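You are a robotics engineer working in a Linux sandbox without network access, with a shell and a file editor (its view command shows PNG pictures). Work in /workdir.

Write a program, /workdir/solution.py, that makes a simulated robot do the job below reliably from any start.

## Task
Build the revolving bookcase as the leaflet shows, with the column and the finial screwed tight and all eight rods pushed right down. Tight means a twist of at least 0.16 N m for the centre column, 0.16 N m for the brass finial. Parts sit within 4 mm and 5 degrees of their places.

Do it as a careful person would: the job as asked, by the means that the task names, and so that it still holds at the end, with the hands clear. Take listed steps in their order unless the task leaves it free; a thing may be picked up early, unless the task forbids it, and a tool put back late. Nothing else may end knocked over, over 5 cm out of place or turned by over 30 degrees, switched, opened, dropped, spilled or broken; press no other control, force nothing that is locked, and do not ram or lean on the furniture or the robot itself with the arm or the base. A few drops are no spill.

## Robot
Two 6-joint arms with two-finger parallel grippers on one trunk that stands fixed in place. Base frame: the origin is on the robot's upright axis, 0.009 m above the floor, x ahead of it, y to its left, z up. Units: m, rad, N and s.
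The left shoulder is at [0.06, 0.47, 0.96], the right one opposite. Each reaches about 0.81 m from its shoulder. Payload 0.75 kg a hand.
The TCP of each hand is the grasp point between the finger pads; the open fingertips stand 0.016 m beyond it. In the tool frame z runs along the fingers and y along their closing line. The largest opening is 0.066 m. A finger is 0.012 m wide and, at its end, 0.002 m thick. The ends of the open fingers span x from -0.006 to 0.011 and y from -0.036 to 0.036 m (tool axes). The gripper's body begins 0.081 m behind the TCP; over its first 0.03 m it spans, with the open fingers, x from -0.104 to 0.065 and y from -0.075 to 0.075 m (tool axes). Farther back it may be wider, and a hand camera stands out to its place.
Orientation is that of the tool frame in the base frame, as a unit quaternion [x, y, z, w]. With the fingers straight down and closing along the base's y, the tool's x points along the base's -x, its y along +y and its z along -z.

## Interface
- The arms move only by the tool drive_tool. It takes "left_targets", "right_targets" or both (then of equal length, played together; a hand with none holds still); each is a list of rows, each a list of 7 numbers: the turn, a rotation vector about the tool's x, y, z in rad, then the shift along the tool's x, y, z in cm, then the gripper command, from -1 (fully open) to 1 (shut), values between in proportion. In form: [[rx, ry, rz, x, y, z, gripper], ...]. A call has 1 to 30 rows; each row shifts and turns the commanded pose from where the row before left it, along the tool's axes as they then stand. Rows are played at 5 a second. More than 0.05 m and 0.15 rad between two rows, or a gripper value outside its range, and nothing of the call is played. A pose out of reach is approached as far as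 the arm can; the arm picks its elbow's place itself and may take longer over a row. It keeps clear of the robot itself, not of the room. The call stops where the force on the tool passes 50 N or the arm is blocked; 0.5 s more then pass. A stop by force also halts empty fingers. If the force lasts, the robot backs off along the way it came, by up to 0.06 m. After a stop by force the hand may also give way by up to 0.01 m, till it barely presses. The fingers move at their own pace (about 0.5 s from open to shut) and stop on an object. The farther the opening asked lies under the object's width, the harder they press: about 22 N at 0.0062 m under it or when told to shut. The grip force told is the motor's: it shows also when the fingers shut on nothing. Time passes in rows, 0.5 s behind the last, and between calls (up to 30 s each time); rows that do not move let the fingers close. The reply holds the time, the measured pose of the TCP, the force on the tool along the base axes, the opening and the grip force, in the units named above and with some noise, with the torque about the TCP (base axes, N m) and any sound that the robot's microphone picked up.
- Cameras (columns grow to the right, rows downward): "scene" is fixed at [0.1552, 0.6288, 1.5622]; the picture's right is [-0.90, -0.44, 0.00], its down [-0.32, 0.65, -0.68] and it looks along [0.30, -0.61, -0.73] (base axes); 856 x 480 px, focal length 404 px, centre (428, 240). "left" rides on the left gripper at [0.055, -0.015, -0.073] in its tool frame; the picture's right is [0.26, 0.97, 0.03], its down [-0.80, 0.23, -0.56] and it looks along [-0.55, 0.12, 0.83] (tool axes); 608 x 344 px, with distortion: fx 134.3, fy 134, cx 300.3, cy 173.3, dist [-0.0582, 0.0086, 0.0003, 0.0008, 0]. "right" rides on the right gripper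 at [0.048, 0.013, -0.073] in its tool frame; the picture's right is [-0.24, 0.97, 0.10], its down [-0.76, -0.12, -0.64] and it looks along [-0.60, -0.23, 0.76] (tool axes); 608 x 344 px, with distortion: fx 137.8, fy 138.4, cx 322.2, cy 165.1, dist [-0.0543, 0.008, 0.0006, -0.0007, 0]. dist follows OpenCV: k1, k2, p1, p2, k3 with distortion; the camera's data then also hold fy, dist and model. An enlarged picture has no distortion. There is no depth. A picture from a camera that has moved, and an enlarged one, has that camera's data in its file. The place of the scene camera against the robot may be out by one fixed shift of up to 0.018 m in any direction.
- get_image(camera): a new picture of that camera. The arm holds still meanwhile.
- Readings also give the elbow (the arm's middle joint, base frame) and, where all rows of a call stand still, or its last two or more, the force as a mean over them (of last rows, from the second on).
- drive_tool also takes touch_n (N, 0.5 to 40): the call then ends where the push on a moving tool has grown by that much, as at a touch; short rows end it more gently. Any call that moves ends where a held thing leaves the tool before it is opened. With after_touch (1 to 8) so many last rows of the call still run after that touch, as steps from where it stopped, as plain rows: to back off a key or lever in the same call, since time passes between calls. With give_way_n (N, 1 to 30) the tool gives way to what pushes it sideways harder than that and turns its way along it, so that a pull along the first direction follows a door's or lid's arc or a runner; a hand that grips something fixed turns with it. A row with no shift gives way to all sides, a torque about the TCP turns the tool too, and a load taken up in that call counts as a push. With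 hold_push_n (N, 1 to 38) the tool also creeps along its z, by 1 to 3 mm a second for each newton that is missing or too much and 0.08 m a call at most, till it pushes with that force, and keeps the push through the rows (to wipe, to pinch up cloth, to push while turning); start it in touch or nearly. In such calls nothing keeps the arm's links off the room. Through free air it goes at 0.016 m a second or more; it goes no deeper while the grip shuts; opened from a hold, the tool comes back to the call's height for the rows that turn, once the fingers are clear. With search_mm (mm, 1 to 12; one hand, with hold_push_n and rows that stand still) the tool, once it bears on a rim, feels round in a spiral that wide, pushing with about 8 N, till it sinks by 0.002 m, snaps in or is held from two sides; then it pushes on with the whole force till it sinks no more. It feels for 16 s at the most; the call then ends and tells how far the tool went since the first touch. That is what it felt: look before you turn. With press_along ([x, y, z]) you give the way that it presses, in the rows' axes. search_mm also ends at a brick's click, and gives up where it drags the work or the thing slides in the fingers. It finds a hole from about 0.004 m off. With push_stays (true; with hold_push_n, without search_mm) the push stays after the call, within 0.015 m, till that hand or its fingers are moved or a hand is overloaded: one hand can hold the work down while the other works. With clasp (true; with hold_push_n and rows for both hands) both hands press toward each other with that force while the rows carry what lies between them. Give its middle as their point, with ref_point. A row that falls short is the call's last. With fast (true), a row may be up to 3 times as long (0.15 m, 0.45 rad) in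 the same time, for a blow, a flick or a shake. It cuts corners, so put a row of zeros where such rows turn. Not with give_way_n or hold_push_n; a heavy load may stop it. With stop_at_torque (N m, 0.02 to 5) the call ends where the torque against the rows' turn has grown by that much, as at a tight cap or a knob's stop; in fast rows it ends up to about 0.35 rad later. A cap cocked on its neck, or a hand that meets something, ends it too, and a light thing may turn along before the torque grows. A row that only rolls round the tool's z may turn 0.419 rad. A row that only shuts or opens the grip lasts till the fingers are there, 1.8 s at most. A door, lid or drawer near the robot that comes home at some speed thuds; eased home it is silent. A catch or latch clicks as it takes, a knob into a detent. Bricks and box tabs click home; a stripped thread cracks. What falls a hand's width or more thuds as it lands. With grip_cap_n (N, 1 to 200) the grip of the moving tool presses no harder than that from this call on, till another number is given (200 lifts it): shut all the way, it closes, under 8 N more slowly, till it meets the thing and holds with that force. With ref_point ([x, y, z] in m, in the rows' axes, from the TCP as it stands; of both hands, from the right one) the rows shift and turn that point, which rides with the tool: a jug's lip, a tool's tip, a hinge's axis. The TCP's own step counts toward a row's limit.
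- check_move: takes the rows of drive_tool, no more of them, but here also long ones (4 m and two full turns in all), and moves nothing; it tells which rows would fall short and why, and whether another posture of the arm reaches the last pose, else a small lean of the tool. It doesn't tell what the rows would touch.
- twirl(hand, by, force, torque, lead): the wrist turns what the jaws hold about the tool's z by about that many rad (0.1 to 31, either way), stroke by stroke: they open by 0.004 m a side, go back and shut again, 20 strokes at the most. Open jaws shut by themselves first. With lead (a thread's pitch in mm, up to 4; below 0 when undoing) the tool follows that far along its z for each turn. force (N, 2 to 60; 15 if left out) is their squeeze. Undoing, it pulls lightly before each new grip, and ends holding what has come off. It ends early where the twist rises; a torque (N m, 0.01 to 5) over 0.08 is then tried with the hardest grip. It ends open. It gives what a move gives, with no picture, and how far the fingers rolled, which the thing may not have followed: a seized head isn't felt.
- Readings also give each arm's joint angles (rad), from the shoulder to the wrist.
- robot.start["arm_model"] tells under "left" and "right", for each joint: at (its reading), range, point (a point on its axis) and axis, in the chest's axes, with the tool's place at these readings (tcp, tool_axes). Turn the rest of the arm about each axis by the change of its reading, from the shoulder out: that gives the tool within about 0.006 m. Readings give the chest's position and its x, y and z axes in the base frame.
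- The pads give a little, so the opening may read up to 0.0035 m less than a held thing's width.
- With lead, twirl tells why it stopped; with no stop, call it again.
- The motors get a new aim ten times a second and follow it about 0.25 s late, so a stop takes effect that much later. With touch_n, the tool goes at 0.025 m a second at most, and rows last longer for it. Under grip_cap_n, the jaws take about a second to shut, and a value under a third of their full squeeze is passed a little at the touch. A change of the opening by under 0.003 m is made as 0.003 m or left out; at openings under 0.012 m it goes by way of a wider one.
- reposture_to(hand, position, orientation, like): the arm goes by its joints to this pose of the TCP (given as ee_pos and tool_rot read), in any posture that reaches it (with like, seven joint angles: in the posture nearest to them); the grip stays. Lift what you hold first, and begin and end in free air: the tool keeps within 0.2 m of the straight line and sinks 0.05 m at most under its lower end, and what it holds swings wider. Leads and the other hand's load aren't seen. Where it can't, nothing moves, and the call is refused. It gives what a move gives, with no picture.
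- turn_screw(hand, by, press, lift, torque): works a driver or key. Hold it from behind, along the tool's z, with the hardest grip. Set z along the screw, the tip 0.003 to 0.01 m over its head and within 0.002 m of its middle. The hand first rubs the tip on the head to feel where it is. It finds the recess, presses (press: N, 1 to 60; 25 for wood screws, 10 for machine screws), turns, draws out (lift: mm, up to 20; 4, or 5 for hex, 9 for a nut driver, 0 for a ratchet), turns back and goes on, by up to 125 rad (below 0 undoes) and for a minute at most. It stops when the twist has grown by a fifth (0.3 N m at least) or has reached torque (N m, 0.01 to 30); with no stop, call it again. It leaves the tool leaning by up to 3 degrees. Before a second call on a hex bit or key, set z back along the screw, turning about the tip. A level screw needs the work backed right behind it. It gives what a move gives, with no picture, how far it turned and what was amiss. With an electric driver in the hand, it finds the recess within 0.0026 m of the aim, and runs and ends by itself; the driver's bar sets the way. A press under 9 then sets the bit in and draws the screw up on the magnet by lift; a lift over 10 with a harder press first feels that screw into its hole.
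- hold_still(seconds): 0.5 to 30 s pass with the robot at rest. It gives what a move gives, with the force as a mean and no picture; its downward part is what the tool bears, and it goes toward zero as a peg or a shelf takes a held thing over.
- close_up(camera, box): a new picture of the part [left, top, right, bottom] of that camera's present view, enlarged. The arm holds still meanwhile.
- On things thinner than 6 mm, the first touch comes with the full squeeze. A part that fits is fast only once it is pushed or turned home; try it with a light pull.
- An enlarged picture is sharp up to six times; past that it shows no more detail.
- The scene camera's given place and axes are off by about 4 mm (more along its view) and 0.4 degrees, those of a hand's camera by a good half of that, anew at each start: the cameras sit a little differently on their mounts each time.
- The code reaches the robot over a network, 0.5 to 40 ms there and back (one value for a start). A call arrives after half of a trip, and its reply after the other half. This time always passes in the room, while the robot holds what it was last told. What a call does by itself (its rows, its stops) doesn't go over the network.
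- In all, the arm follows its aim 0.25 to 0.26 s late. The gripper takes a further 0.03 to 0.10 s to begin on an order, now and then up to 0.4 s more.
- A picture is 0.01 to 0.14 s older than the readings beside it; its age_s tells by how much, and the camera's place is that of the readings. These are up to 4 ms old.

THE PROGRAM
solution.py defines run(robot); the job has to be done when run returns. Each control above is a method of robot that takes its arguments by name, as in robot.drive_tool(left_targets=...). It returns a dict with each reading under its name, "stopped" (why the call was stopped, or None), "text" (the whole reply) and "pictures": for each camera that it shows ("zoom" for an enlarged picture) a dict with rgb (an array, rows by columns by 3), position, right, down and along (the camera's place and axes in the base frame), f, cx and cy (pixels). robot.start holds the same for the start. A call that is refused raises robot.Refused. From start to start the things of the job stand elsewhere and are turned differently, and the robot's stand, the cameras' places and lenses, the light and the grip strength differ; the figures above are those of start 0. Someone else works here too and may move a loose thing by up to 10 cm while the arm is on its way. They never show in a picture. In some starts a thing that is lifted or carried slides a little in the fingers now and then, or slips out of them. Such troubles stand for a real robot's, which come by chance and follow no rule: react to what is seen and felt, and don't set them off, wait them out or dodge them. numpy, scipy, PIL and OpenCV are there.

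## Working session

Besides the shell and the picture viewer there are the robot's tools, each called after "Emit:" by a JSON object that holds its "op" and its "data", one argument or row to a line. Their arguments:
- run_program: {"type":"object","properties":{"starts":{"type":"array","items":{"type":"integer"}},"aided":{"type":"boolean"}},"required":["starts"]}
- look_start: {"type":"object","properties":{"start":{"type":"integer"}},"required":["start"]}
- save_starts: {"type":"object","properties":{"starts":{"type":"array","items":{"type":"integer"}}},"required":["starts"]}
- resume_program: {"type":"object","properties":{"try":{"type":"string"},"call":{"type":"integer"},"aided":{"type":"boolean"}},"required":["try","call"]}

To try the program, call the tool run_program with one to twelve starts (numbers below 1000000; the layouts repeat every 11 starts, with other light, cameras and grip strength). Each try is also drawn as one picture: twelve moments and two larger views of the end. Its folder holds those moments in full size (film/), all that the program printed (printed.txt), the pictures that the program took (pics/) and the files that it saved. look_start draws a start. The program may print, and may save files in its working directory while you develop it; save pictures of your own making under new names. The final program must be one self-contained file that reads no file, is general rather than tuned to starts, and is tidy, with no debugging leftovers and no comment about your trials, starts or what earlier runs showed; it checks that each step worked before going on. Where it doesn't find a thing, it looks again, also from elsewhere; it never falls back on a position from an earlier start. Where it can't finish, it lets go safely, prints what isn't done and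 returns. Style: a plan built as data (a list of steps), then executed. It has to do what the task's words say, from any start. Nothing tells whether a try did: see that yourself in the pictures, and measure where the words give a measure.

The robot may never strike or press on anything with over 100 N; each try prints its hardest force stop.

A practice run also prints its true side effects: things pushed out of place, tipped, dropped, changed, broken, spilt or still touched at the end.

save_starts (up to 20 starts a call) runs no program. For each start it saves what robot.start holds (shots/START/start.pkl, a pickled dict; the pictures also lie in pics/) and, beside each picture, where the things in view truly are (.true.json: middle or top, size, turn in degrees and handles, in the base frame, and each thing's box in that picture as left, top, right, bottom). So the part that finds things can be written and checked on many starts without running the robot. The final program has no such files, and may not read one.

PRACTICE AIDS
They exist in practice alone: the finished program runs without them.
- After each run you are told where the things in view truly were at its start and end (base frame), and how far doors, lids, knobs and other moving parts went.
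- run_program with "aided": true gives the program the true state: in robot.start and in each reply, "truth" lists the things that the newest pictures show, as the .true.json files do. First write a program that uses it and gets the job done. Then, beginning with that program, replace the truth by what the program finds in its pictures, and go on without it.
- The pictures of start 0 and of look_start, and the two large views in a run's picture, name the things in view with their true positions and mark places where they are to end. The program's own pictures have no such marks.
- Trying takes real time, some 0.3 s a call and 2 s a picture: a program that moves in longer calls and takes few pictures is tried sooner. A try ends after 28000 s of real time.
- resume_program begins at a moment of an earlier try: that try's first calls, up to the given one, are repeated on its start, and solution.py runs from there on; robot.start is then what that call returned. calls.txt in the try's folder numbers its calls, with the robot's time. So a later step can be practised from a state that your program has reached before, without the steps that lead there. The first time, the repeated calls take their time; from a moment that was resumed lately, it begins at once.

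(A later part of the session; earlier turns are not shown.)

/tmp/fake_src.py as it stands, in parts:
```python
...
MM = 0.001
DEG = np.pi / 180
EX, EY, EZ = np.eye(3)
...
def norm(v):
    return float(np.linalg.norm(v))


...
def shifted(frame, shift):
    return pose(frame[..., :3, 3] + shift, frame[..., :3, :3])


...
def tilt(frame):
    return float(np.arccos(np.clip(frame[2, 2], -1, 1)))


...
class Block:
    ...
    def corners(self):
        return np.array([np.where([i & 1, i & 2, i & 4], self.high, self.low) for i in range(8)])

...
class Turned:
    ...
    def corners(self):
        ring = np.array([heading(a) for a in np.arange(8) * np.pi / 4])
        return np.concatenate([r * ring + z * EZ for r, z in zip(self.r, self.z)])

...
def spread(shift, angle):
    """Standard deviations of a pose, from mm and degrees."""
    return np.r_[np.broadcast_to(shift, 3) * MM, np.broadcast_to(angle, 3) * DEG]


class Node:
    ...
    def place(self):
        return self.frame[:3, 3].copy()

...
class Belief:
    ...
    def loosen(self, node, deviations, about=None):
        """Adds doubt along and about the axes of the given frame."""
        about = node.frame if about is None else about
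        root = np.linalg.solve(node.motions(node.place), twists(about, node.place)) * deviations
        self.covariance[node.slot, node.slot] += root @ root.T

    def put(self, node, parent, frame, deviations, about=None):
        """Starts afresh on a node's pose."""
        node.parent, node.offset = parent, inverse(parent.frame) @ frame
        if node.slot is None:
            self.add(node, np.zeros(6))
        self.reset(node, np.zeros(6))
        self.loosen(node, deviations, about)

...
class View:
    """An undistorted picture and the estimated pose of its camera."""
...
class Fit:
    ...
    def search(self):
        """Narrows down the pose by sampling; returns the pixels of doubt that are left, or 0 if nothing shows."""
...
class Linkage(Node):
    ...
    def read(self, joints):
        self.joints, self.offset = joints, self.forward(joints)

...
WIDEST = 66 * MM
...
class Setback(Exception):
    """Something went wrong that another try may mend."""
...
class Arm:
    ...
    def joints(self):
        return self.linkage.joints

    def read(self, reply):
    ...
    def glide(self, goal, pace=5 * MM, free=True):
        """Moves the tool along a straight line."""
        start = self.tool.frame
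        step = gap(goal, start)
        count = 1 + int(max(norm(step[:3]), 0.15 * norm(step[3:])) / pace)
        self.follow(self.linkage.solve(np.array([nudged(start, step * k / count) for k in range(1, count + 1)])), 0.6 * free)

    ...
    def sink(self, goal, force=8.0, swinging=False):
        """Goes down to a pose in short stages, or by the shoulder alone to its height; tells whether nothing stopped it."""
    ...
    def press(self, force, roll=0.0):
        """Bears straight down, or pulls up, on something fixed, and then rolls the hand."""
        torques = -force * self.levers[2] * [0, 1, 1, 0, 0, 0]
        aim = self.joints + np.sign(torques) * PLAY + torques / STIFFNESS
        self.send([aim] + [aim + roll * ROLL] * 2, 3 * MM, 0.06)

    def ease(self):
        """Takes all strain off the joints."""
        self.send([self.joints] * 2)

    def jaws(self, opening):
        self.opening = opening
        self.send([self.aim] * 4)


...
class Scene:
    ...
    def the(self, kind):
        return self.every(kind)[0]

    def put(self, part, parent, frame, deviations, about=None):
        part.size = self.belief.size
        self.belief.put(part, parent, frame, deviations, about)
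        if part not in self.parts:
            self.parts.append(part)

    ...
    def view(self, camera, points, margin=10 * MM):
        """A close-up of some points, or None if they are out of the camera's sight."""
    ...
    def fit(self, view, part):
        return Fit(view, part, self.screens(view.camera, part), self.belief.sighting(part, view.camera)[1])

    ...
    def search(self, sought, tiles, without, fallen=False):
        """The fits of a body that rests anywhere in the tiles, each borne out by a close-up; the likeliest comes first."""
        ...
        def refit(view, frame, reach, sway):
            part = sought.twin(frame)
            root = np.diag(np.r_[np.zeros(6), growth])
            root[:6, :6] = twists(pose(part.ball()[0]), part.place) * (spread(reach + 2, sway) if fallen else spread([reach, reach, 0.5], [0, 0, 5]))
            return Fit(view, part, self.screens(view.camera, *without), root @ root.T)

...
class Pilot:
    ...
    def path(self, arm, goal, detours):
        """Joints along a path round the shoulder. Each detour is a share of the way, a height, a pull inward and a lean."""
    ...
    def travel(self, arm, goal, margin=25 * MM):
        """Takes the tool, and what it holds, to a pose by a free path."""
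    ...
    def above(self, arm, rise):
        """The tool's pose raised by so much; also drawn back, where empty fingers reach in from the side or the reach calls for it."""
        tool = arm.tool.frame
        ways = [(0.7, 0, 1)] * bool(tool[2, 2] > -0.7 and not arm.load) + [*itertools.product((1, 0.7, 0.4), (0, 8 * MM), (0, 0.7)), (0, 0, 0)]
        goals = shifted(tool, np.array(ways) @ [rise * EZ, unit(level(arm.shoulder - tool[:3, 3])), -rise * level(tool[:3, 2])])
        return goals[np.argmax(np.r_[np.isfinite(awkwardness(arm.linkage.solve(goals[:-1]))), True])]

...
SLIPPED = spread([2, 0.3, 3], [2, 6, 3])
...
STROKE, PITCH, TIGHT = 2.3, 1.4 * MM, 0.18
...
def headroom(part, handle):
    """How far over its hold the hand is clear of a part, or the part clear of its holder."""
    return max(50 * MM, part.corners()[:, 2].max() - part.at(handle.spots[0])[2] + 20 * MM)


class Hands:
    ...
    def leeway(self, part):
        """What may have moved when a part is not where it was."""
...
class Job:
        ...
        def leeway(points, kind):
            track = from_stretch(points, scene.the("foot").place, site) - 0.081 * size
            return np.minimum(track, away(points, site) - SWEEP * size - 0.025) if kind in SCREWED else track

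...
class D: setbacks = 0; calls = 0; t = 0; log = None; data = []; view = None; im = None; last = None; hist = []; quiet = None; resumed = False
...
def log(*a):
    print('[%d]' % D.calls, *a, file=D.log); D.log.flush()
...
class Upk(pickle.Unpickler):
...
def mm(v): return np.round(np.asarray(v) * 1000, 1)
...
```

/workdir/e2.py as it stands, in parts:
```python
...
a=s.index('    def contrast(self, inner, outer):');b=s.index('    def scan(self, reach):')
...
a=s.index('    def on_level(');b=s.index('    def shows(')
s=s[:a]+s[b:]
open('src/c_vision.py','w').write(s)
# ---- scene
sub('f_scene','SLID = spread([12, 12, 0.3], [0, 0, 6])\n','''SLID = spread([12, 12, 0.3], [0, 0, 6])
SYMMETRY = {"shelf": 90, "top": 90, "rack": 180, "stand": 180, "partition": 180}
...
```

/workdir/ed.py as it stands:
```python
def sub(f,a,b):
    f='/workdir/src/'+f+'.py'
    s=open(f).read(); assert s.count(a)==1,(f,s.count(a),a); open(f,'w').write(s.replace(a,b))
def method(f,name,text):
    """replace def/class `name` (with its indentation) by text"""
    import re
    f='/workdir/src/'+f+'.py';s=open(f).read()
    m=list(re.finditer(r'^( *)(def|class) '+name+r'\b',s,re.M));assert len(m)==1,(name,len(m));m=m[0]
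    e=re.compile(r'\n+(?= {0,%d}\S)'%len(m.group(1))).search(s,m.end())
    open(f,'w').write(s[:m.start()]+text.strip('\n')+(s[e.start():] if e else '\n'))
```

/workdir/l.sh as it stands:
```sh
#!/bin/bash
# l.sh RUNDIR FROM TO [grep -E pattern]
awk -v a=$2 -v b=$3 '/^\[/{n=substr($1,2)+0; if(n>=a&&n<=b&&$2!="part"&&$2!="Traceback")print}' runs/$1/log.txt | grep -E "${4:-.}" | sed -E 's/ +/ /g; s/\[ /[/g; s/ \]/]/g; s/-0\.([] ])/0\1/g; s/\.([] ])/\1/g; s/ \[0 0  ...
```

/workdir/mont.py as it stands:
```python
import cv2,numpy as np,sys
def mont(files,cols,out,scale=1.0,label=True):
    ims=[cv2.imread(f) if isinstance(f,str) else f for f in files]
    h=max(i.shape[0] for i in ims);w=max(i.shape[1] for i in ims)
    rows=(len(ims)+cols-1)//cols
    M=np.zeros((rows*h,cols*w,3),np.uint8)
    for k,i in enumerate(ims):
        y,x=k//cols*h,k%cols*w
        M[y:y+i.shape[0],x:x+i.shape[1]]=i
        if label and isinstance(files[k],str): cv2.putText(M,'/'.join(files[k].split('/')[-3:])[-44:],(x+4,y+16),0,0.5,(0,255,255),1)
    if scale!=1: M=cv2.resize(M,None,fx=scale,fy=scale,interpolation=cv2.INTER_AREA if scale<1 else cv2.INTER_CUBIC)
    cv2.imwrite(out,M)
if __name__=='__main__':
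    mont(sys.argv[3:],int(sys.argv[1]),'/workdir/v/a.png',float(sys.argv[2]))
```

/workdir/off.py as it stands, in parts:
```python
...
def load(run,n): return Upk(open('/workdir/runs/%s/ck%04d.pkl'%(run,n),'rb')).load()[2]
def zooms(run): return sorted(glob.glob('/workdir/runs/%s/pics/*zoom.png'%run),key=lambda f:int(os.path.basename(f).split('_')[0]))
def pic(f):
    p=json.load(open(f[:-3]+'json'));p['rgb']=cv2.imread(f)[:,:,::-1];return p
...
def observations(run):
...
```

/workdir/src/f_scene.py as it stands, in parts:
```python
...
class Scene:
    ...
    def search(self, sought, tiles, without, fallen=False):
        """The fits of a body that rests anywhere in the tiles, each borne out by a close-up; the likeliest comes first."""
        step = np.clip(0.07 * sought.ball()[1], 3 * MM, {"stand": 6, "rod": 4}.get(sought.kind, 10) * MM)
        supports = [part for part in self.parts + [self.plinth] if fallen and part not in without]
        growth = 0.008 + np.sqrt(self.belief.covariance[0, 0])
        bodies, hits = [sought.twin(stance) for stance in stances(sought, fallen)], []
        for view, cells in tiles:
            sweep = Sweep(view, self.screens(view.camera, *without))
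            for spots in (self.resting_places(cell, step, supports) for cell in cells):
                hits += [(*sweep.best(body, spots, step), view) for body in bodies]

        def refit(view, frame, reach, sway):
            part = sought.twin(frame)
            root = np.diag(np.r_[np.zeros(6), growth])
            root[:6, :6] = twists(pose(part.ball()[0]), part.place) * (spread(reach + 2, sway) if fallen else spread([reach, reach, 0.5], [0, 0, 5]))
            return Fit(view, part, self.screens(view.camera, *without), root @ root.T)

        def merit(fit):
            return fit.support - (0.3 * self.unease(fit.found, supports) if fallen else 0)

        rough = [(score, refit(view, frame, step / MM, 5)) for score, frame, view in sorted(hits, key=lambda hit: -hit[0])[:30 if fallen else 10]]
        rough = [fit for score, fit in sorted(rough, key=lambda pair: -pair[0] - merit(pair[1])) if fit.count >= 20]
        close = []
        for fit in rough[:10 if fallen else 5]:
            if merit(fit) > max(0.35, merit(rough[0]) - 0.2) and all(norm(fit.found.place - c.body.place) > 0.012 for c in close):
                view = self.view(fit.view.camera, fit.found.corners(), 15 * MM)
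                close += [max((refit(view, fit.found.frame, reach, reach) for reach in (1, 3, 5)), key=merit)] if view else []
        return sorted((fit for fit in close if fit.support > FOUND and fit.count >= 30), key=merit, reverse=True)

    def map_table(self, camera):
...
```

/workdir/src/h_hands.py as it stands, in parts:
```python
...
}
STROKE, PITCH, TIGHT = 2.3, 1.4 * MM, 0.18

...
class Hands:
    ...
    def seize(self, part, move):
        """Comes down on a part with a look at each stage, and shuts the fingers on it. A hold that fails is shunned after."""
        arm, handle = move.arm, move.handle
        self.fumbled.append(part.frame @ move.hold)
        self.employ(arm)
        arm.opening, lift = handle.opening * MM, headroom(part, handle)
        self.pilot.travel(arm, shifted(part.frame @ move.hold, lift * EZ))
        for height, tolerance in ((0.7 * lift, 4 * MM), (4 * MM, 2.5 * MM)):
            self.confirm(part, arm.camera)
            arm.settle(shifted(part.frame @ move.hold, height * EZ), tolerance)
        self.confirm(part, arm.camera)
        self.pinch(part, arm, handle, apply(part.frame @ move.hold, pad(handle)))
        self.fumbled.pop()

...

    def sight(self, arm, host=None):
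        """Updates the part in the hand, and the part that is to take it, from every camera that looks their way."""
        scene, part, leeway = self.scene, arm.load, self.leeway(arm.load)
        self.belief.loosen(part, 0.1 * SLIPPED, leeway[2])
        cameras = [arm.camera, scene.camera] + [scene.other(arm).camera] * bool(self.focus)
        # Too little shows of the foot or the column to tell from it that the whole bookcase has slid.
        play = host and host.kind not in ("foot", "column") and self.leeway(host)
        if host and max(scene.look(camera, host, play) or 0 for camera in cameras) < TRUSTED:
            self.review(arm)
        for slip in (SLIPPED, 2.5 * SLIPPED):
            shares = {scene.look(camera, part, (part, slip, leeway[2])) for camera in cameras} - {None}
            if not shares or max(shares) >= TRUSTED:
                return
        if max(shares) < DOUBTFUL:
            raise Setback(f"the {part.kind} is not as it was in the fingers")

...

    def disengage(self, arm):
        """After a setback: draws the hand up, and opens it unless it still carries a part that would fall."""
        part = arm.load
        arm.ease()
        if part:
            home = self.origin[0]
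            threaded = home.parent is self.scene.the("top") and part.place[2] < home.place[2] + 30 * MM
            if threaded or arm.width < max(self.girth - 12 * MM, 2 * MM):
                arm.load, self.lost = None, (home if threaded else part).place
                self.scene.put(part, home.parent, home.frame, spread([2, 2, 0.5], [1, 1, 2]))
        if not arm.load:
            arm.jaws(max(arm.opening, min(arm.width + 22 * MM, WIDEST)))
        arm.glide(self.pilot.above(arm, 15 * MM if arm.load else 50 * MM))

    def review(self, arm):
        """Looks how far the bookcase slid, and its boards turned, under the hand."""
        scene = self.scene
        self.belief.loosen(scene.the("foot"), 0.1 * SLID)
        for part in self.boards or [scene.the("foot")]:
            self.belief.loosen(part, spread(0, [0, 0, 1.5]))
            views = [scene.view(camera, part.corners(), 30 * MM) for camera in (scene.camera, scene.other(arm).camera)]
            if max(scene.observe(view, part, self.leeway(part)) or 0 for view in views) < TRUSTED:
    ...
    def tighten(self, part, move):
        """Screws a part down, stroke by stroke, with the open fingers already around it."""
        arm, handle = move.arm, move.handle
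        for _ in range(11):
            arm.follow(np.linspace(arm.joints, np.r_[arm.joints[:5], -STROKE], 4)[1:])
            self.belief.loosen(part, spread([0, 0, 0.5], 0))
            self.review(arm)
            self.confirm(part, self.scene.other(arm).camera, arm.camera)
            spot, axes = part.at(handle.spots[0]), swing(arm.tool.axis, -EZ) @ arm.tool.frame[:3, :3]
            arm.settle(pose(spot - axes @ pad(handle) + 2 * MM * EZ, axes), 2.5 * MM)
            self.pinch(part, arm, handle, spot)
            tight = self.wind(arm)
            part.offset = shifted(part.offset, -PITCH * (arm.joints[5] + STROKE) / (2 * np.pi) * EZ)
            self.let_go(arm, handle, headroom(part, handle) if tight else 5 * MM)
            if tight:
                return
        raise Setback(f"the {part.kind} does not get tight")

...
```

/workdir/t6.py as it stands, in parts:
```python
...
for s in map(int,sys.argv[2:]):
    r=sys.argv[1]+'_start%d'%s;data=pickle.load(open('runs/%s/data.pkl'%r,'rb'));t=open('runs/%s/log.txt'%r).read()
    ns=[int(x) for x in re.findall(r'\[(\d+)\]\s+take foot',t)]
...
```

View /workdir/v/a.png

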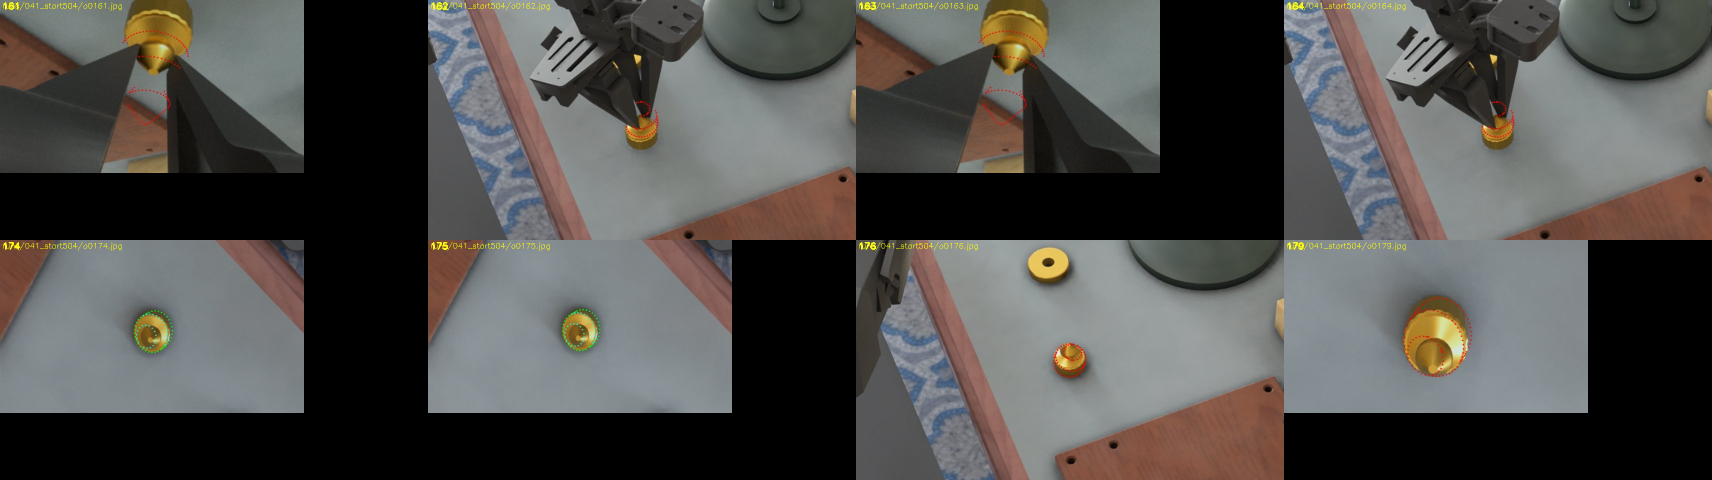

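```bash
cd /workdir && cat > /tmp/e1.py <<'E'
import sys; sys.path.insert(0,'/workdir')
from ed import *
sub('h_hands','STROKE, PITCH, TIGHT = 2.3, 1.4 * MM, 0.18','STROKE, PITCH = 2.3, 1.4 * MM\nTIGHT, AMPLE = 0.2, 0.12  # N m: the twist asked for plus the wrist\'s friction, and the excess over it to be gathered')
method('h_hands','wind','''
    def wind(self, arm, force=0.0, excess=0.0):
        """Turns the gripped part clockwise for one stroke, or until it is tight; adds up the twist read in excess of tight."""
        while arm.joints[5] < STROKE - 0.1 and excess < AMPLE:
            arm.press(force, min(0.4 if excess else 0.77, STROKE - arm.joints[5]))
            excess += max(arm.torque[2] - TIGHT, 0)
        return excess
''')
sub('h_hands','''        arm, handle = move.arm, move.handle
        for _ in range(11):''','''        arm, handle, excess = move.arm, move.handle, 0.0
        for _ in range(13):''')
sub('h_hands','''            tight = self.wind(arm)
''','''            excess = self.wind(arm, excess=excess)
''')
sub('h_hands','''headroom(part, handle) if tight else 5 * MM)
            if tight:''','''5 * MM if excess < AMPLE else headroom(part, handle))
            if excess >= AMPLE:''')
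sub('h_hands','''        self.belief.loosen(part, 0.1 * SLIPPED, leeway[2])
''','''        if self.slipped(arm):
            raise Setback(f"the {part.kind} has slipped")
        self.belief.loosen(part, 0.1 * SLIPPED, leeway[2])
''')
sub('h_hands','''    def sight(self, arm, host=None):''','''    def slipped(self, arm):
        """Whether the fingers have closed much further than on the part as it was taken."""
        return arm.width < max(self.girth - 10 * MM, 2 * MM)

    def sight(self, arm, host=None):''')
method('h_hands','disengage','''
    def disengage(self, arm):
        """After a setback: draws the hand up, and opens it unless it still carries a part that would fall.

        A part that hangs by its tip is first lowered to where it stood."""
        part = arm.load
        arm.ease()
        if part:
            home, move = self.origin
            threaded = home.parent is self.scene.the("top") and part.place[2] < home.place[2] + 30 * MM
            if self.slipped(arm) and arm.width > 5 * MM and home.parent is self.scene.table:
                with contextlib.suppress(Setback):
                    self.pilot.travel(arm, shifted(home.frame @ move.hold, 60 * MM * EZ))
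                    arm.sink(home.frame @ move.hold, 5.0)
            if threaded or self.slipped(arm):
                arm.load, self.lost = None, (home if threaded else part).place
                self.scene.put(part, home.parent, home.frame, spread([2, 2, 0.5], [1, 1, 2]))
        if not arm.load:
            arm.jaws(max(arm.opening, min(arm.width + 22 * MM, WIDEST)))
        arm.glide(self.pilot.above(arm, 15 * MM if arm.load else 50 * MM))
''')
sub('f_scene','''                view = self.view(fit.view.camera, fit.found.corners(), 15 * MM)
                close += [max((refit(view, fit.found.frame, reach, reach) for reach in (1, 3, 5)), key=merit)] if view else []
''','''                view = self.view(fit.view.camera, fit.found.corners(), 15 * MM)
                rivals = [rival.found.frame for rival in (rough if fallen else [fit]) if norm(rival.found.place - fit.found.place) < 0.012]
                close += [max((refit(view, frame, reach, reach) for frame in rivals for reach in (1, 3, 5)), key=merit)] if view else []
''')
E
python3 /tmp/e1.py; cat sp.py | head -30; python3 - <<'E'
import pickle,glob,collections,numpy as np
W=collections.defaultdict(list)
for f in glob.glob('/workdir/runs/0[34]*/data.pkl'):
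    last={}
    for d in pickle.load(open(f,'rb')):
        if d['load']:
            if last.get(d['h'],(None,))[0]!=d['load']: last[d['h']]=(d['load'],last[d['h']][1] if d['h'] in last else d['w'])
            W[d['load']].append((last[d['h']][1]-d['w'])*1e3)
        else: last[d['h']]=(None,d['w'])
for k,v in W.items():
    v=np.array(v);print(k,len(v),np.percentile(v,[50,90,99]).round(1),np.unique(np.round(v[v>2])))
E
```

```text
import re,sys,glob,numpy as np
for d in sorted(glob.glob('runs/%s_start*'%sys.argv[1])):
    t=open(d+'/log.txt').read();R={}
    for cam,k,r,f in re.findall(r'obs (\w+) (\w+) ([\d.]+) \(([^)]*)\)',t):
        s,n,u=f.split()
        if float(s)>.55: R.setdefault(cam,[]).append(float(u[1:]))
    print(d[5:],re.findall(r'STATE size (\S+) table (\S+)',t)[-1],*['%s %.1f %.1f %.1f'%(c,*np.percentile(v,[50,90,98])) for c,v in sorted(R.items())])
column 1460 [0.  0.1 0.7] [23. 24. 29. 33. 34. 35.]
finial 1041 [ 0.   0.6 27.7] [13. 14. 28. 29.]
ring 1266 [0.  0.4 1.1] [39. 40.]
shelf 1117 [ 0.   0.  30.4] [36.]
partition 3410 [0.  0.5 1.4] [3.]
top 1720 [0.  0.2 1.1] [22. 36. 37.]
rod 8497 [0.  0.  2.3] [ 2.  3.  4.  5. 12. 13. 14.]
```

```bash
cd /workdir && cat > t9.py <<'E'
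from off import *
import re
for f in sys.argv[1:]:
    run=f.split('/')[1];job,sought,T=Upk(open(f,'rb')).load();sc=job.scene;D.job=job
    O=observations(run);Z=zooms(run);k0=Z.index(O[0]['file'])-O[0]['k']
    cams={c.name:c for c in [sc.camera]+[a.camera for a in sc.arms]}
    def mk(k,name): return View(pic(Z[k+k0]),cams[name])
    tiles=[(mk(k,name),c) for k,name,fr,ff,c in T];nxt=[T[-1][0]]
    def view(cam,pts,m): nxt[0]+=1;return mk(nxt[0],cam.name)
    sc.view=view;os.chdir('/tmp');D.job=None;t=time.time()
    r=sc.search(sought,tiles,[sought],True);os.chdir('/workdir')
    n=int(f[-8:-4]);old=re.findall(r'\[%d\]  search (?!cpu)(.*)'%n,open('runs/%s/log.txt'%run).read())
    print(run,n,'%.0fs'%(time.time()-t),[('%.2f'%x.support,mm(x.found.place),round(tilt(x.found.frame)/DEG)) for x in r[:2]],'\n    old',old[0][:150])
E
timeout 500 python3 t9.py runs/04[01]_*/seek*.pkl $(ls runs/039_*/seek*.pkl | head -8) 2>&1 | sed 's/array//g'
```

```text
Traceback (most recent call last):
  File "/workdir/t9.py", line 13, in <module>
    print(run,n,'%.0fs'%(time.time()-t),[('%.2f'%x.support,mm(x.found.place),round(tilt(x.found.frame)/DEG)) for x in r[:2]],'\n    old',old[0][:150])
                                                                                                                                         ~~~^^^
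IndexError: list index out of range
```

```bash
cd /workdir && sed -i "s/old=re.findall(r'\\\\\[%d\\\\\]  search (?!cpu)(.\*)'%n,open('runs\/%s\/log.txt'%run).read())/old=[b for a,b in re.findall(r'\\\\[(\\\\d+)\\\\]  search (?!cpu)(.*)',open('runs\/%s\/log.txt'%run).read()) if int(a)>=n]/" t9.py && grep -n "old=" t9.py && timeout 560 python3 t9.py runs/04[01]_*/seek*.pkl $(ls runs/039_*/seek*.pkl | head -8) 2>&1 | sed 's/array//g'
```

```text
12:    n=int(f[-8:-4]);old=[b for a,b in re.findall(r'\[(\d+)\]  search (?!cpu)(.*)',open('runs/%s/log.txt'%run).read()) if int(a)>=n]
040_start398 878 6s [('0.86', ([ 315.9, -448.4,  733.7]), 0)] 
    old top ('0.85', ([ 315.9, -448.1,  734.2]), -2, 0, 0.968)
040_start399 1413 31s [('0.87', ([ 391.5, -135.4,  737.1]), 42), ('0.75', ([402.1, -20.9, 880.1]), 144)] 
    old rod ('0.87', ([ 390.3, -139.4,  740.3]), 170, 45, 0.937) ('0.76', ([401.9, -24.6, 875.3]), -7, 141, 0.935)
040_start399 1455 8s [('0.99', ([ 376.3, -174.1,  799.5]), 109), ('0.99', ([ 393. , -131.9,  739.1]), 89)] 
    old rod ('0.99', ([ 376.3, -174.1,  799.5]), 165, 109, 0.935) ('0.99', ([ 393. , -131.9,  739.1]), 168, 89, 0.936)
040_start405 199 4s [('0.85', ([420.8, -58.5, 734. ]), 5)] 
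    old ring ('0.84', ([420.9, -58.1, 734.5]), 0, 6, 0.979)
041_start406 168 8s [('0.87', ([365. , 132.6, 746.1]), 90), ('0.63', ([355.8, 116.8, 779. ]), 106)] 
    old column ('0.87', ([365. , 132.6, 746.1]), 35, 90, 0.988)
041_start495 188 8s [('0.89', ([ 292.6, -110.8,  731.1]), 1), ('0.74', ([ 289.6, -119. ,  745.7]), 117)] 
    old finial ('0.66', ([ 291.9, -110.6,  735.5]), -1, 24, 0.979) ('0.64', ([ 287.4, -118.3,  747.5]), 141, 118, 0.969)
041_start495 230 2s [] 
    old finial
041_start495 235 15s [] 
    old finial
041_start495 240 8s [('0.93', ([ 292.1, -111.5,  729.2]), 2), ('0.80', ([293.8, -99.8, 743.9]), 102)] 
    old finial ('0.93', ([ 292.1, -111.5,  729.2]), 0, 2, 0.979)
041_start501 133 8s [('0.91', ([486.9, 203.3, 751.1]), 89)] 
    old column ('0.90', ([486.9, 203.3, 751. ]), -85, 89, 0.965)
041_start501 208 5s [('0.91', ([338.1,  53.1, 731.1]), 1)] 
    old ring ('0.70', ([335.6,  54.5, 740.1]), 61, 24, 0.953)
041_start501 507 7s [('0.86', ([448.5, 221. , 740.2]), 0)] 
    old column ('0.86', ([448.6, 221. , 740.1]), 0, 0, 0.968)
041_start503 133 8s [('0.89', ([231.9, 147.1, 753.1]), 89), ('0.64', ([342.7,  79.1, 755.8]), 91)] 
    old column ('0.82', ([231.9, 147. , 752.9]), 59, 89, 1.001) ('0.63', ([342.7,  79. , 755.8]), -122, 91, 1.0)
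041_start504 172 8s [('0.88', ([ 327.1, -117.8,  731.9]), 3)] 
    old finial ('0.70', ([ 326.4, -115.7,  732.2]), 40, 17, 0.981)
041_start504 228 5s [('0.94', ([330.5,  57.7, 723.6]), 1)] 
    old ring ('0.94', ([330.5,  57.7, 723.6]), 0, 1, 0.973)
041_start505 1367 28s [('0.86', ([ 463.8, -334.1,  732.6]), 88), ('0.85', ([ 454.3, -355.9,  732.5]), 89)] 
    old rod ('0.86', ([ 464.8, -332.2,  730.8]), -24, 88, 0.992) ('0.84', ([ 454.2, -355.9,  732.6]), -24, 89, 0.992)
041_start505 1403 9s [('0.97', ([ 479.9, -295. ,  736.9]), 89)] 
    old rod ('0.97', ([ 479.9, -295. ,  736.9]), -24, 89, 0.999)
039_start199 1908 9s [('0.94', ([ 337.3, -338.8,  738.3]), 89), ('0.79', ([ 321. , -356.9,  739.4]), 90)] 
    old rod ('0.93', ([ 326.7, -133.7,  889.1]), 143, 140, 1.05) ('0.82', ([ 340.3, -336.1,  734.4]), 138, 88, 1.032)
039_start297 1058 12s [('0.91', ([224.9, 148.7, 880.9]), 141), ('0.89', ([236.3, 238.7, 743.4]), 93)] 
    old rod ('0.89', ([225.1, 149.8, 885.4]), -5, 144, 0.968) ('0.81', ([238. , 252.2, 737.5]), -7, 73, 0.975)
039_start297 1103 32s [] 
    old rod
039_start297 1108 75s [('0.92', ([225.9, 150.2, 730.4]), 83), ('0.90', ([224.5, 144.8, 890.3]), 145)] 
    old rod ('0.90', ([224.8, 147.6, 887.1]), -7, 144, 0.967) ('0.75', ([252.2, 373.3, 735.1]), -7, 87, 0.985)
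039_start299 137 6s [('0.93', ([407.8, 203.9, 732.9]), 0)] 
    old shelf ('0.93', ([407.8, 203.8, 732.7]), 81, 0, 0.969)
039_start299 2168 9s [('0.90', ([ 217.1, -146.7,  876. ]), 141), ('0.95', ([ 308.2, -156.4,  802. ]), 110)] 
    old rod ('0.95', ([ 207. , -155.8,  873. ]), 48, 142, 0.954) ('0.87', ([ 216.8, -148.8,  873.5]), 14, 141, 0.958)
039_start299 2221 33s [('1.00', ([ 342.6, -193.8,  739.7]), 91), ('0.98', ([ 341.4, -194.4,  743.5]), 75)] 
    old rod ('1.00', ([ 342.6, -194.1,  737.4]), -59, 91, 0.961)
039_start300 1908 9s [('1.00', ([ 458.4, -162.9,  742.6]), 89), ('0.93', ([ 370.7, -320.5,  740.2]), 89)] 
    old rod ('0.91', ([ 460.3, -170.9,  736.7]), -31, 89, 0.923) ('0.81', ([ 373.8, -322.4,  737.9]), 152, 89, 0.928)
```

```bash
cd /workdir && ./l.sh 041_start495 172 260 . | grep -v "hidden\|glide" | cut -c1-140; ./l.sh 041_start505 1350 1440 . | grep -v "hidden\|glide\|shelf\|top\|skew" | cut -c1-130
```

```text
[172] obs left column .91 (.91 n156 s1.5) [.1 -.2 .1]
[172] take finial [298.5 -178.8 730.3] left 3.44 dir [13 -48 -87] [-1.5 5.4 18.6]
[175] travel left [297 -173.3 798.9] miss [.9 -7.5 14.1] q [-68 62 44 -6 45 10] cpu .0
[176] obs left finial .00 (.00 n174 s.0) (.03 n148 s2.8)
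[177] obs finial out of sight
[177] SETBACK the finial is not where it was confirm <- seize <- take <- fetch <- make_room <- act
[179] jaws left 65.9 moved [-.3 -.9 -1.5] F [.6 -2.1 .7]
[182] obs left finial .00 (.00 n149 s.0) (.00 n149 s.0)
[182] obs finial out of sight
[184] travel left [80.9 230.9 1020] miss [.4 -2.2 .7] q [-83 -25 121 -2 82 3] cpu .0
[186] travel right [283.9 -242.2 1108.1] miss [-1.4 -.6 7.8] q [42 -8 91 5 96 -21] cpu .0
[190] search finial ('.66', array([291.9, -110.6, 735.5]), -1, 24, .979) ('.64', array([287.4, -118.3, 747.5]), 141, 118, .969)
[190] search cpu 5
[191] obs right finial .77 (.77 n56 s1.9) [2.1 6.4 -8.1] [.8 -1 -.4]
[192] obs right finial .78 (.78 n61 s1.5) [.4 1.8 -5.3] [-.7 .7 .4]
[194] obs left finial .50 (.50 n78 s1.8) (.45 n76 s1.1)
[195] travel right [268.8 -156.2 945.4] miss [-.3 -.1 .3] q [56 0 113 0 54 -3] cpu .0
[196] obs right finial .77 (.77 n105 s3.8) [1 -1.5 3.7] [.1 -1.4 -.5]
[198] travel right [-94.3 -286.1 1020] miss [-2 -3 1.2] q [129 -23 120 1 82 0] cpu .0
[199] travel left [269.8 -93.8 887.8] miss [.8 3.5 -.8] q [-70 43 57 3 63 -14] cpu .0
[200] obs left finial .24 (.24 n151 s1.5) (.45 n147 s2.2)
[201] travel left [80.9 230.9 1020] miss [-.4 -3.3 -4.2] q [-82 -25 121 -3 82 4] cpu .0
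[203] travel right [296.2 -142.8 911.1] miss [4.1 2.4 10.4] q [51 11 107 7 56 5] cpu .0
[204] obs right finial .80 (.80 n123 s2.7) [-.2 -.5 .6] [-.6 .1 -.1]
[206] travel right [-94.3 -286.1 1020] miss [1.1 1.1 3.2] q [130 -23 121 1 82 1] cpu .0
[207] travel left [251.9 -69.3 930.5] miss [-2 -1.8 11.3] q [-70 34 67 2 62 9] cpu .0
[208] obs left finial .29 (.29 n132 s.8) (.41 n130 s1.5)
[209] obs right finial .33 (.33 n30 s.9) (.32 n30 s.9)
[212] obs left finial .33 (.33 n128 s2.0) (.29 n124 s2.9)
[213] travel left [80.9 230.9 1020] miss [.5 -1.8 -3.1] q [-83 -25 121 -2 82 3] cpu .0
[215] travel right [287.2 -134.4 893.4] miss [2.8 3.8 8.2] q [56 11 111 0 49 7] cpu .0
[216] obs right finial .51 (.51 n82 s1.9) (.54 n76 s1.4)
[218] travel right [-94.3 -286.1 1020] miss [-1 1.9 2.1] q [130 -24 121 1 82 1] cpu .0
[219] travel left [266.9 -55.9 953.3] miss [2.1 -1.9 12.3] q [-67 32 67 -4 65 1] cpu .0
[220] obs left finial .25 (.25 n135 s1.4) (.27 n121 s3.2)
[221] travel left [80.9 230.9 1020] miss [1.3 -1.7 -3.9] q [-83 -25 121 -2 82 3] cpu .0
[223] travel right [300.6 -115.4 861.2] miss [4 1.3 9.4] q [56 21 103 -1 52 11] cpu .0
[224] obs right finial .54 (.60 n82 s1.9) (.73 n79 s2.6)
[226] travel right [-94.3 -286.1 1020] miss [.6 2.3 1] q [129 -23 121 2 82 0] cpu .0
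[227] travel left [265.7 -49.6 930.5] miss [-1 -1.1 11.8] q [-66 29 77 -6 54 20] cpu .0
[228] obs left finial .22 (.22 n125 s.8) (.22 n123 s1.6)
[229] travel left [80.9 230.9 1020] miss [2.1 -.3 -4.5] q [-83 -25 121 -2 82 2] cpu .0
[230] search finial
[230] search cpu 1
[237] search finial
[237] search cpu 13
[238] travel left [379.6 158.7 1105.2] miss [-2.6 2.5 11.4] q [-39 15 63 -9 96 7] cpu .0
[242] search finial ('.93', array([292.1, -111.5, 729.2]), 0, 2, .979)
[242] search cpu 6
[243] obs left finial .91 (.91 n77 s.4) [.3 1 1.5] [.1 -.8 0]
[243] obs finial out of sight
[245] obs left finial .92 (.92 n79 s.4) [.1 .6 1]
[246] travel left [80.9 230.9 1020] miss [-.1 .7 -1.9] q [-83 -24 121 -1 82 2] cpu .0
[248] travel right [299.2 -111.8 857.5] miss [2.7 1.1 7] q [57 21 102 -2 52 6] cpu .0
[249] obs right finial .83 (.83 n132 s1.1) [.2 -.3 -.5] [.5 .3 0]
[249] gauged finial [300.8 -113.3 .5] tilt .8
[249] STEP 3 make room t 512 cpu 58
[249] take finial [292.7 -110.2 730.9] left 2.36 dir [17 -30 -94] [-1.8 3 19.4]
[251] travel right [-94.3 -286.1 1020] miss [.2 .4 -1.2] q [129 -23 120 2 83 0] cpu .0
[253] travel left [291.2 -107 800.3] miss [4.5 -1.9 16.1] q [-68 53 59 -1 49 -8] cpu .0
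[254] obs left finial .94 (.94 n155 s1.0) [-.3 -.1 0] [.3 -.5 0]
[256] obs left finial .95 (.95 n187 s1.1) [.1 .1 0] [.1 -.2 0]
[258] obs left finial .95 (.95 n184 s1.0) [-.1 -.2 0]
[260] trim 2 off [.1 -.4 -.1]
[1350] obs right rod .96 (.96 n103 s.9) [-3.9 -.1 .5] [0 1.3 .1]
[1351] obs scene rod .95 (.95 n138 s4.5) [1.7 -.4 -.3] [-.1 -.4 -.1]
[1352] obs left rod .81 (.81 n48 s2.8) [.8 .5 -.6] [.1 -.1 0]
[1359] jaws right 22.0 moved [.5 -.1 -.4] F [2.1 .8 2.2]
[1365] travel right [464.8 -258.9 1111.4] miss [-2 -.9 2.2] q [28 24 47 0 108 -19] cpu .0
[1371] search rod ('.86', array([464.8, -332.2, 730.8]), -24, 88, .992) ('.84', array([454.2, -355.9, 732.6]), -24, 89, .992)
[1371] search cpu 25
[1372] obs right rod .88 (.88 n67 s1.3) [4 9 -2.1] [-.4 .2 -.1]
[1373] obs right rod .83 (.83 n70 s1.1) [.5 1.2 -.3] [.1 -.1 0]
[1374] obs scene rod .68 (.68 n157 s.5) (.80 n153 s1.2) [-.4 .4 3.6] [.9 -.6 .1]
[1375] obs left rod .46 (.46 n40 s.2) (.40 n48 s2.3)
[1376] travel right [452.9 -415.1 859.2] miss [-.4 -1.4 -1.3] q [9 16 110 0 49 18] cpu .0
[1377] obs right rod .54 (.71 n177 s2.9) (.76 n167 s1.6)
[1379] travel right [393.5 -246 956.7] miss [1 1.6 2.2] q [9 34 94 65 104 -105] cpu .0
[1380] travel left [145.5 245.5 1121.7] miss [-1.9 2.9 -.1] q [-67 -50 127 -2 57 33] cpu .0
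[1382] travel right [450.9 -400.8 860.6] miss [2.1 -1.1 1.2] q [13 15 111 -4 48 9] cpu .0
[1383] obs right rod .70 (.70 n176 s1.9) (.76 n181 s1.0) [.2 .7 1] [-.5 1.1 -.3]
[1385] travel right [347 -227.9 946.3] miss [.5 .8 -1.1] q [11 27 112 71 95 -111] cpu .0
[1385] obs rod out of sight
[1385] obs rod out of sight
[1386] obs scene rod .50 (.50 n149 s.8) (.52 n149 s1.6)
[1387] obs left rod .36 (.36 n38 s.9) (.26 n39 s.5)
[1388] travel left [254.2 238.2 1076] miss [.3 1.8 4.7] q [-21 -23 125 -48 72 72] cpu .0
[1390] travel right [417.2 -418.8 914.6] miss [-.5 -1 1.1] q [12 4 115 -6 54 -3] cpu .0
[1391] obs right rod .54 (.56 n129 s3.4) (.55 n116 s1.3)
[1393] travel right [369.1 -234.3 953.7] miss [-1.7 .4 2] q [10 31 102 68 99 -111] cpu .0
[1394] travel left [140 252.1 1151.2] miss [1.6 -3.7 -1] q [-71 -50 121 2 65 14] cpu .0
[1396] travel right [412.3 -432.3 949.6] miss [2.1 .4 .3] q [7 -1 114 0 60 -4] cpu .0
[1397] obs right rod .54 (.56 n147 s4.0) (.53 n136 s.8)
[1399] travel right [404.6 -228.7 981.5] miss [-.6 -.1 1.8] q [12 35 84 62 106 -116] cpu .0
[1400] travel left [80.9 230.9 1020] miss [.9 1.8 1.7] q [-87 -21 120 3 80 -3] cpu .0
[1402] travel right [18.3 -233.6 1020] miss [-1.3 -.2 4.8] q [100 -20 119 -3 83 -2] cpu .0
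[1404] search rod ('.97', array([479.9, -295 , 736.9]), -24, 89, .999)
[1404] search cpu 8
[1405] obs scene rod .98 (.98 n156 s.3) [-.8 -1.1 1.7] [.4 -.2 .1]
[1406] obs right rod .85 (.85 n48 s1.4) [1.9 2.5 -6.1] [-.1 .1 0]
[1406] gauged rod [484.6 -295.8 1.9] tilt 89.0
[1406] STEP 17 rod 4 pushed down t 2182 cpu 120
[1406] stow rod
[1406] take rod [481 -293.6 734.6] right 1.5 dir [0 -77 -64] [0 8.4 188.6]
[1407] travel left [247.4 239.2 1084.2] miss [-.8 -1.2 3] q [-22 -26 125 -47 72 74] cpu .0
[1410] travel right [405.1 -466.1 796.3] miss [5.8 -4.7 6.6] q [-18 24 129 62 46 40] cpu .0
[1411] obs right rod .99 (.99 n95 s.4) [0 -.2 -.7] [-.4 .2 -.1]
[1413] obs right rod .96 (.96 n116 s.6) [0 -.1 0]
[1415] obs right rod .97 (.97 n107 s.5) [0 -.1 -.1]
[1416] trim 1 off [.3 .4 1]
[1417] jaws right 12.6 moved [-.3 0 -.1] F [-1.8 .5 1.5]
[1419] obs right rod .94 (.94 n87 s1.3) [-.5 -.1 .8] [.4 -.2 .2]
[1420] obs scene rod 1.00 (1.00 n69 s2.0) [-.3 .2 -.8]
[1423] travel right [530.2 -242.8 978.2] miss [.3 -1.3 9.9] q [44 40 61 -51 91 101] cpu .0
[1424] obs right stand .97 (.97 n125 s2.7)
[1425] obs scene stand .93 (.93 n326 s1.2)
[1427] obs right rod .95 (.95 n90 s.9) [0 -.3 -.1] [-.1 -.1 0]
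[1428] obs scene rod .98 (.98 n156 s1.1) [.7 -1.7 -.1] [-.5 -.2 0]
[1433] obs right stand .97 (.97 n130 s2.4)
[1434] obs scene stand .93 (.93 n326 s1.3)
[1436] obs right rod .96 (.96 n92 s.2) [0 -.1 0]
[1437] obs scene rod .99 (.99 n153 s.6) [-.1 -.1 0]
```

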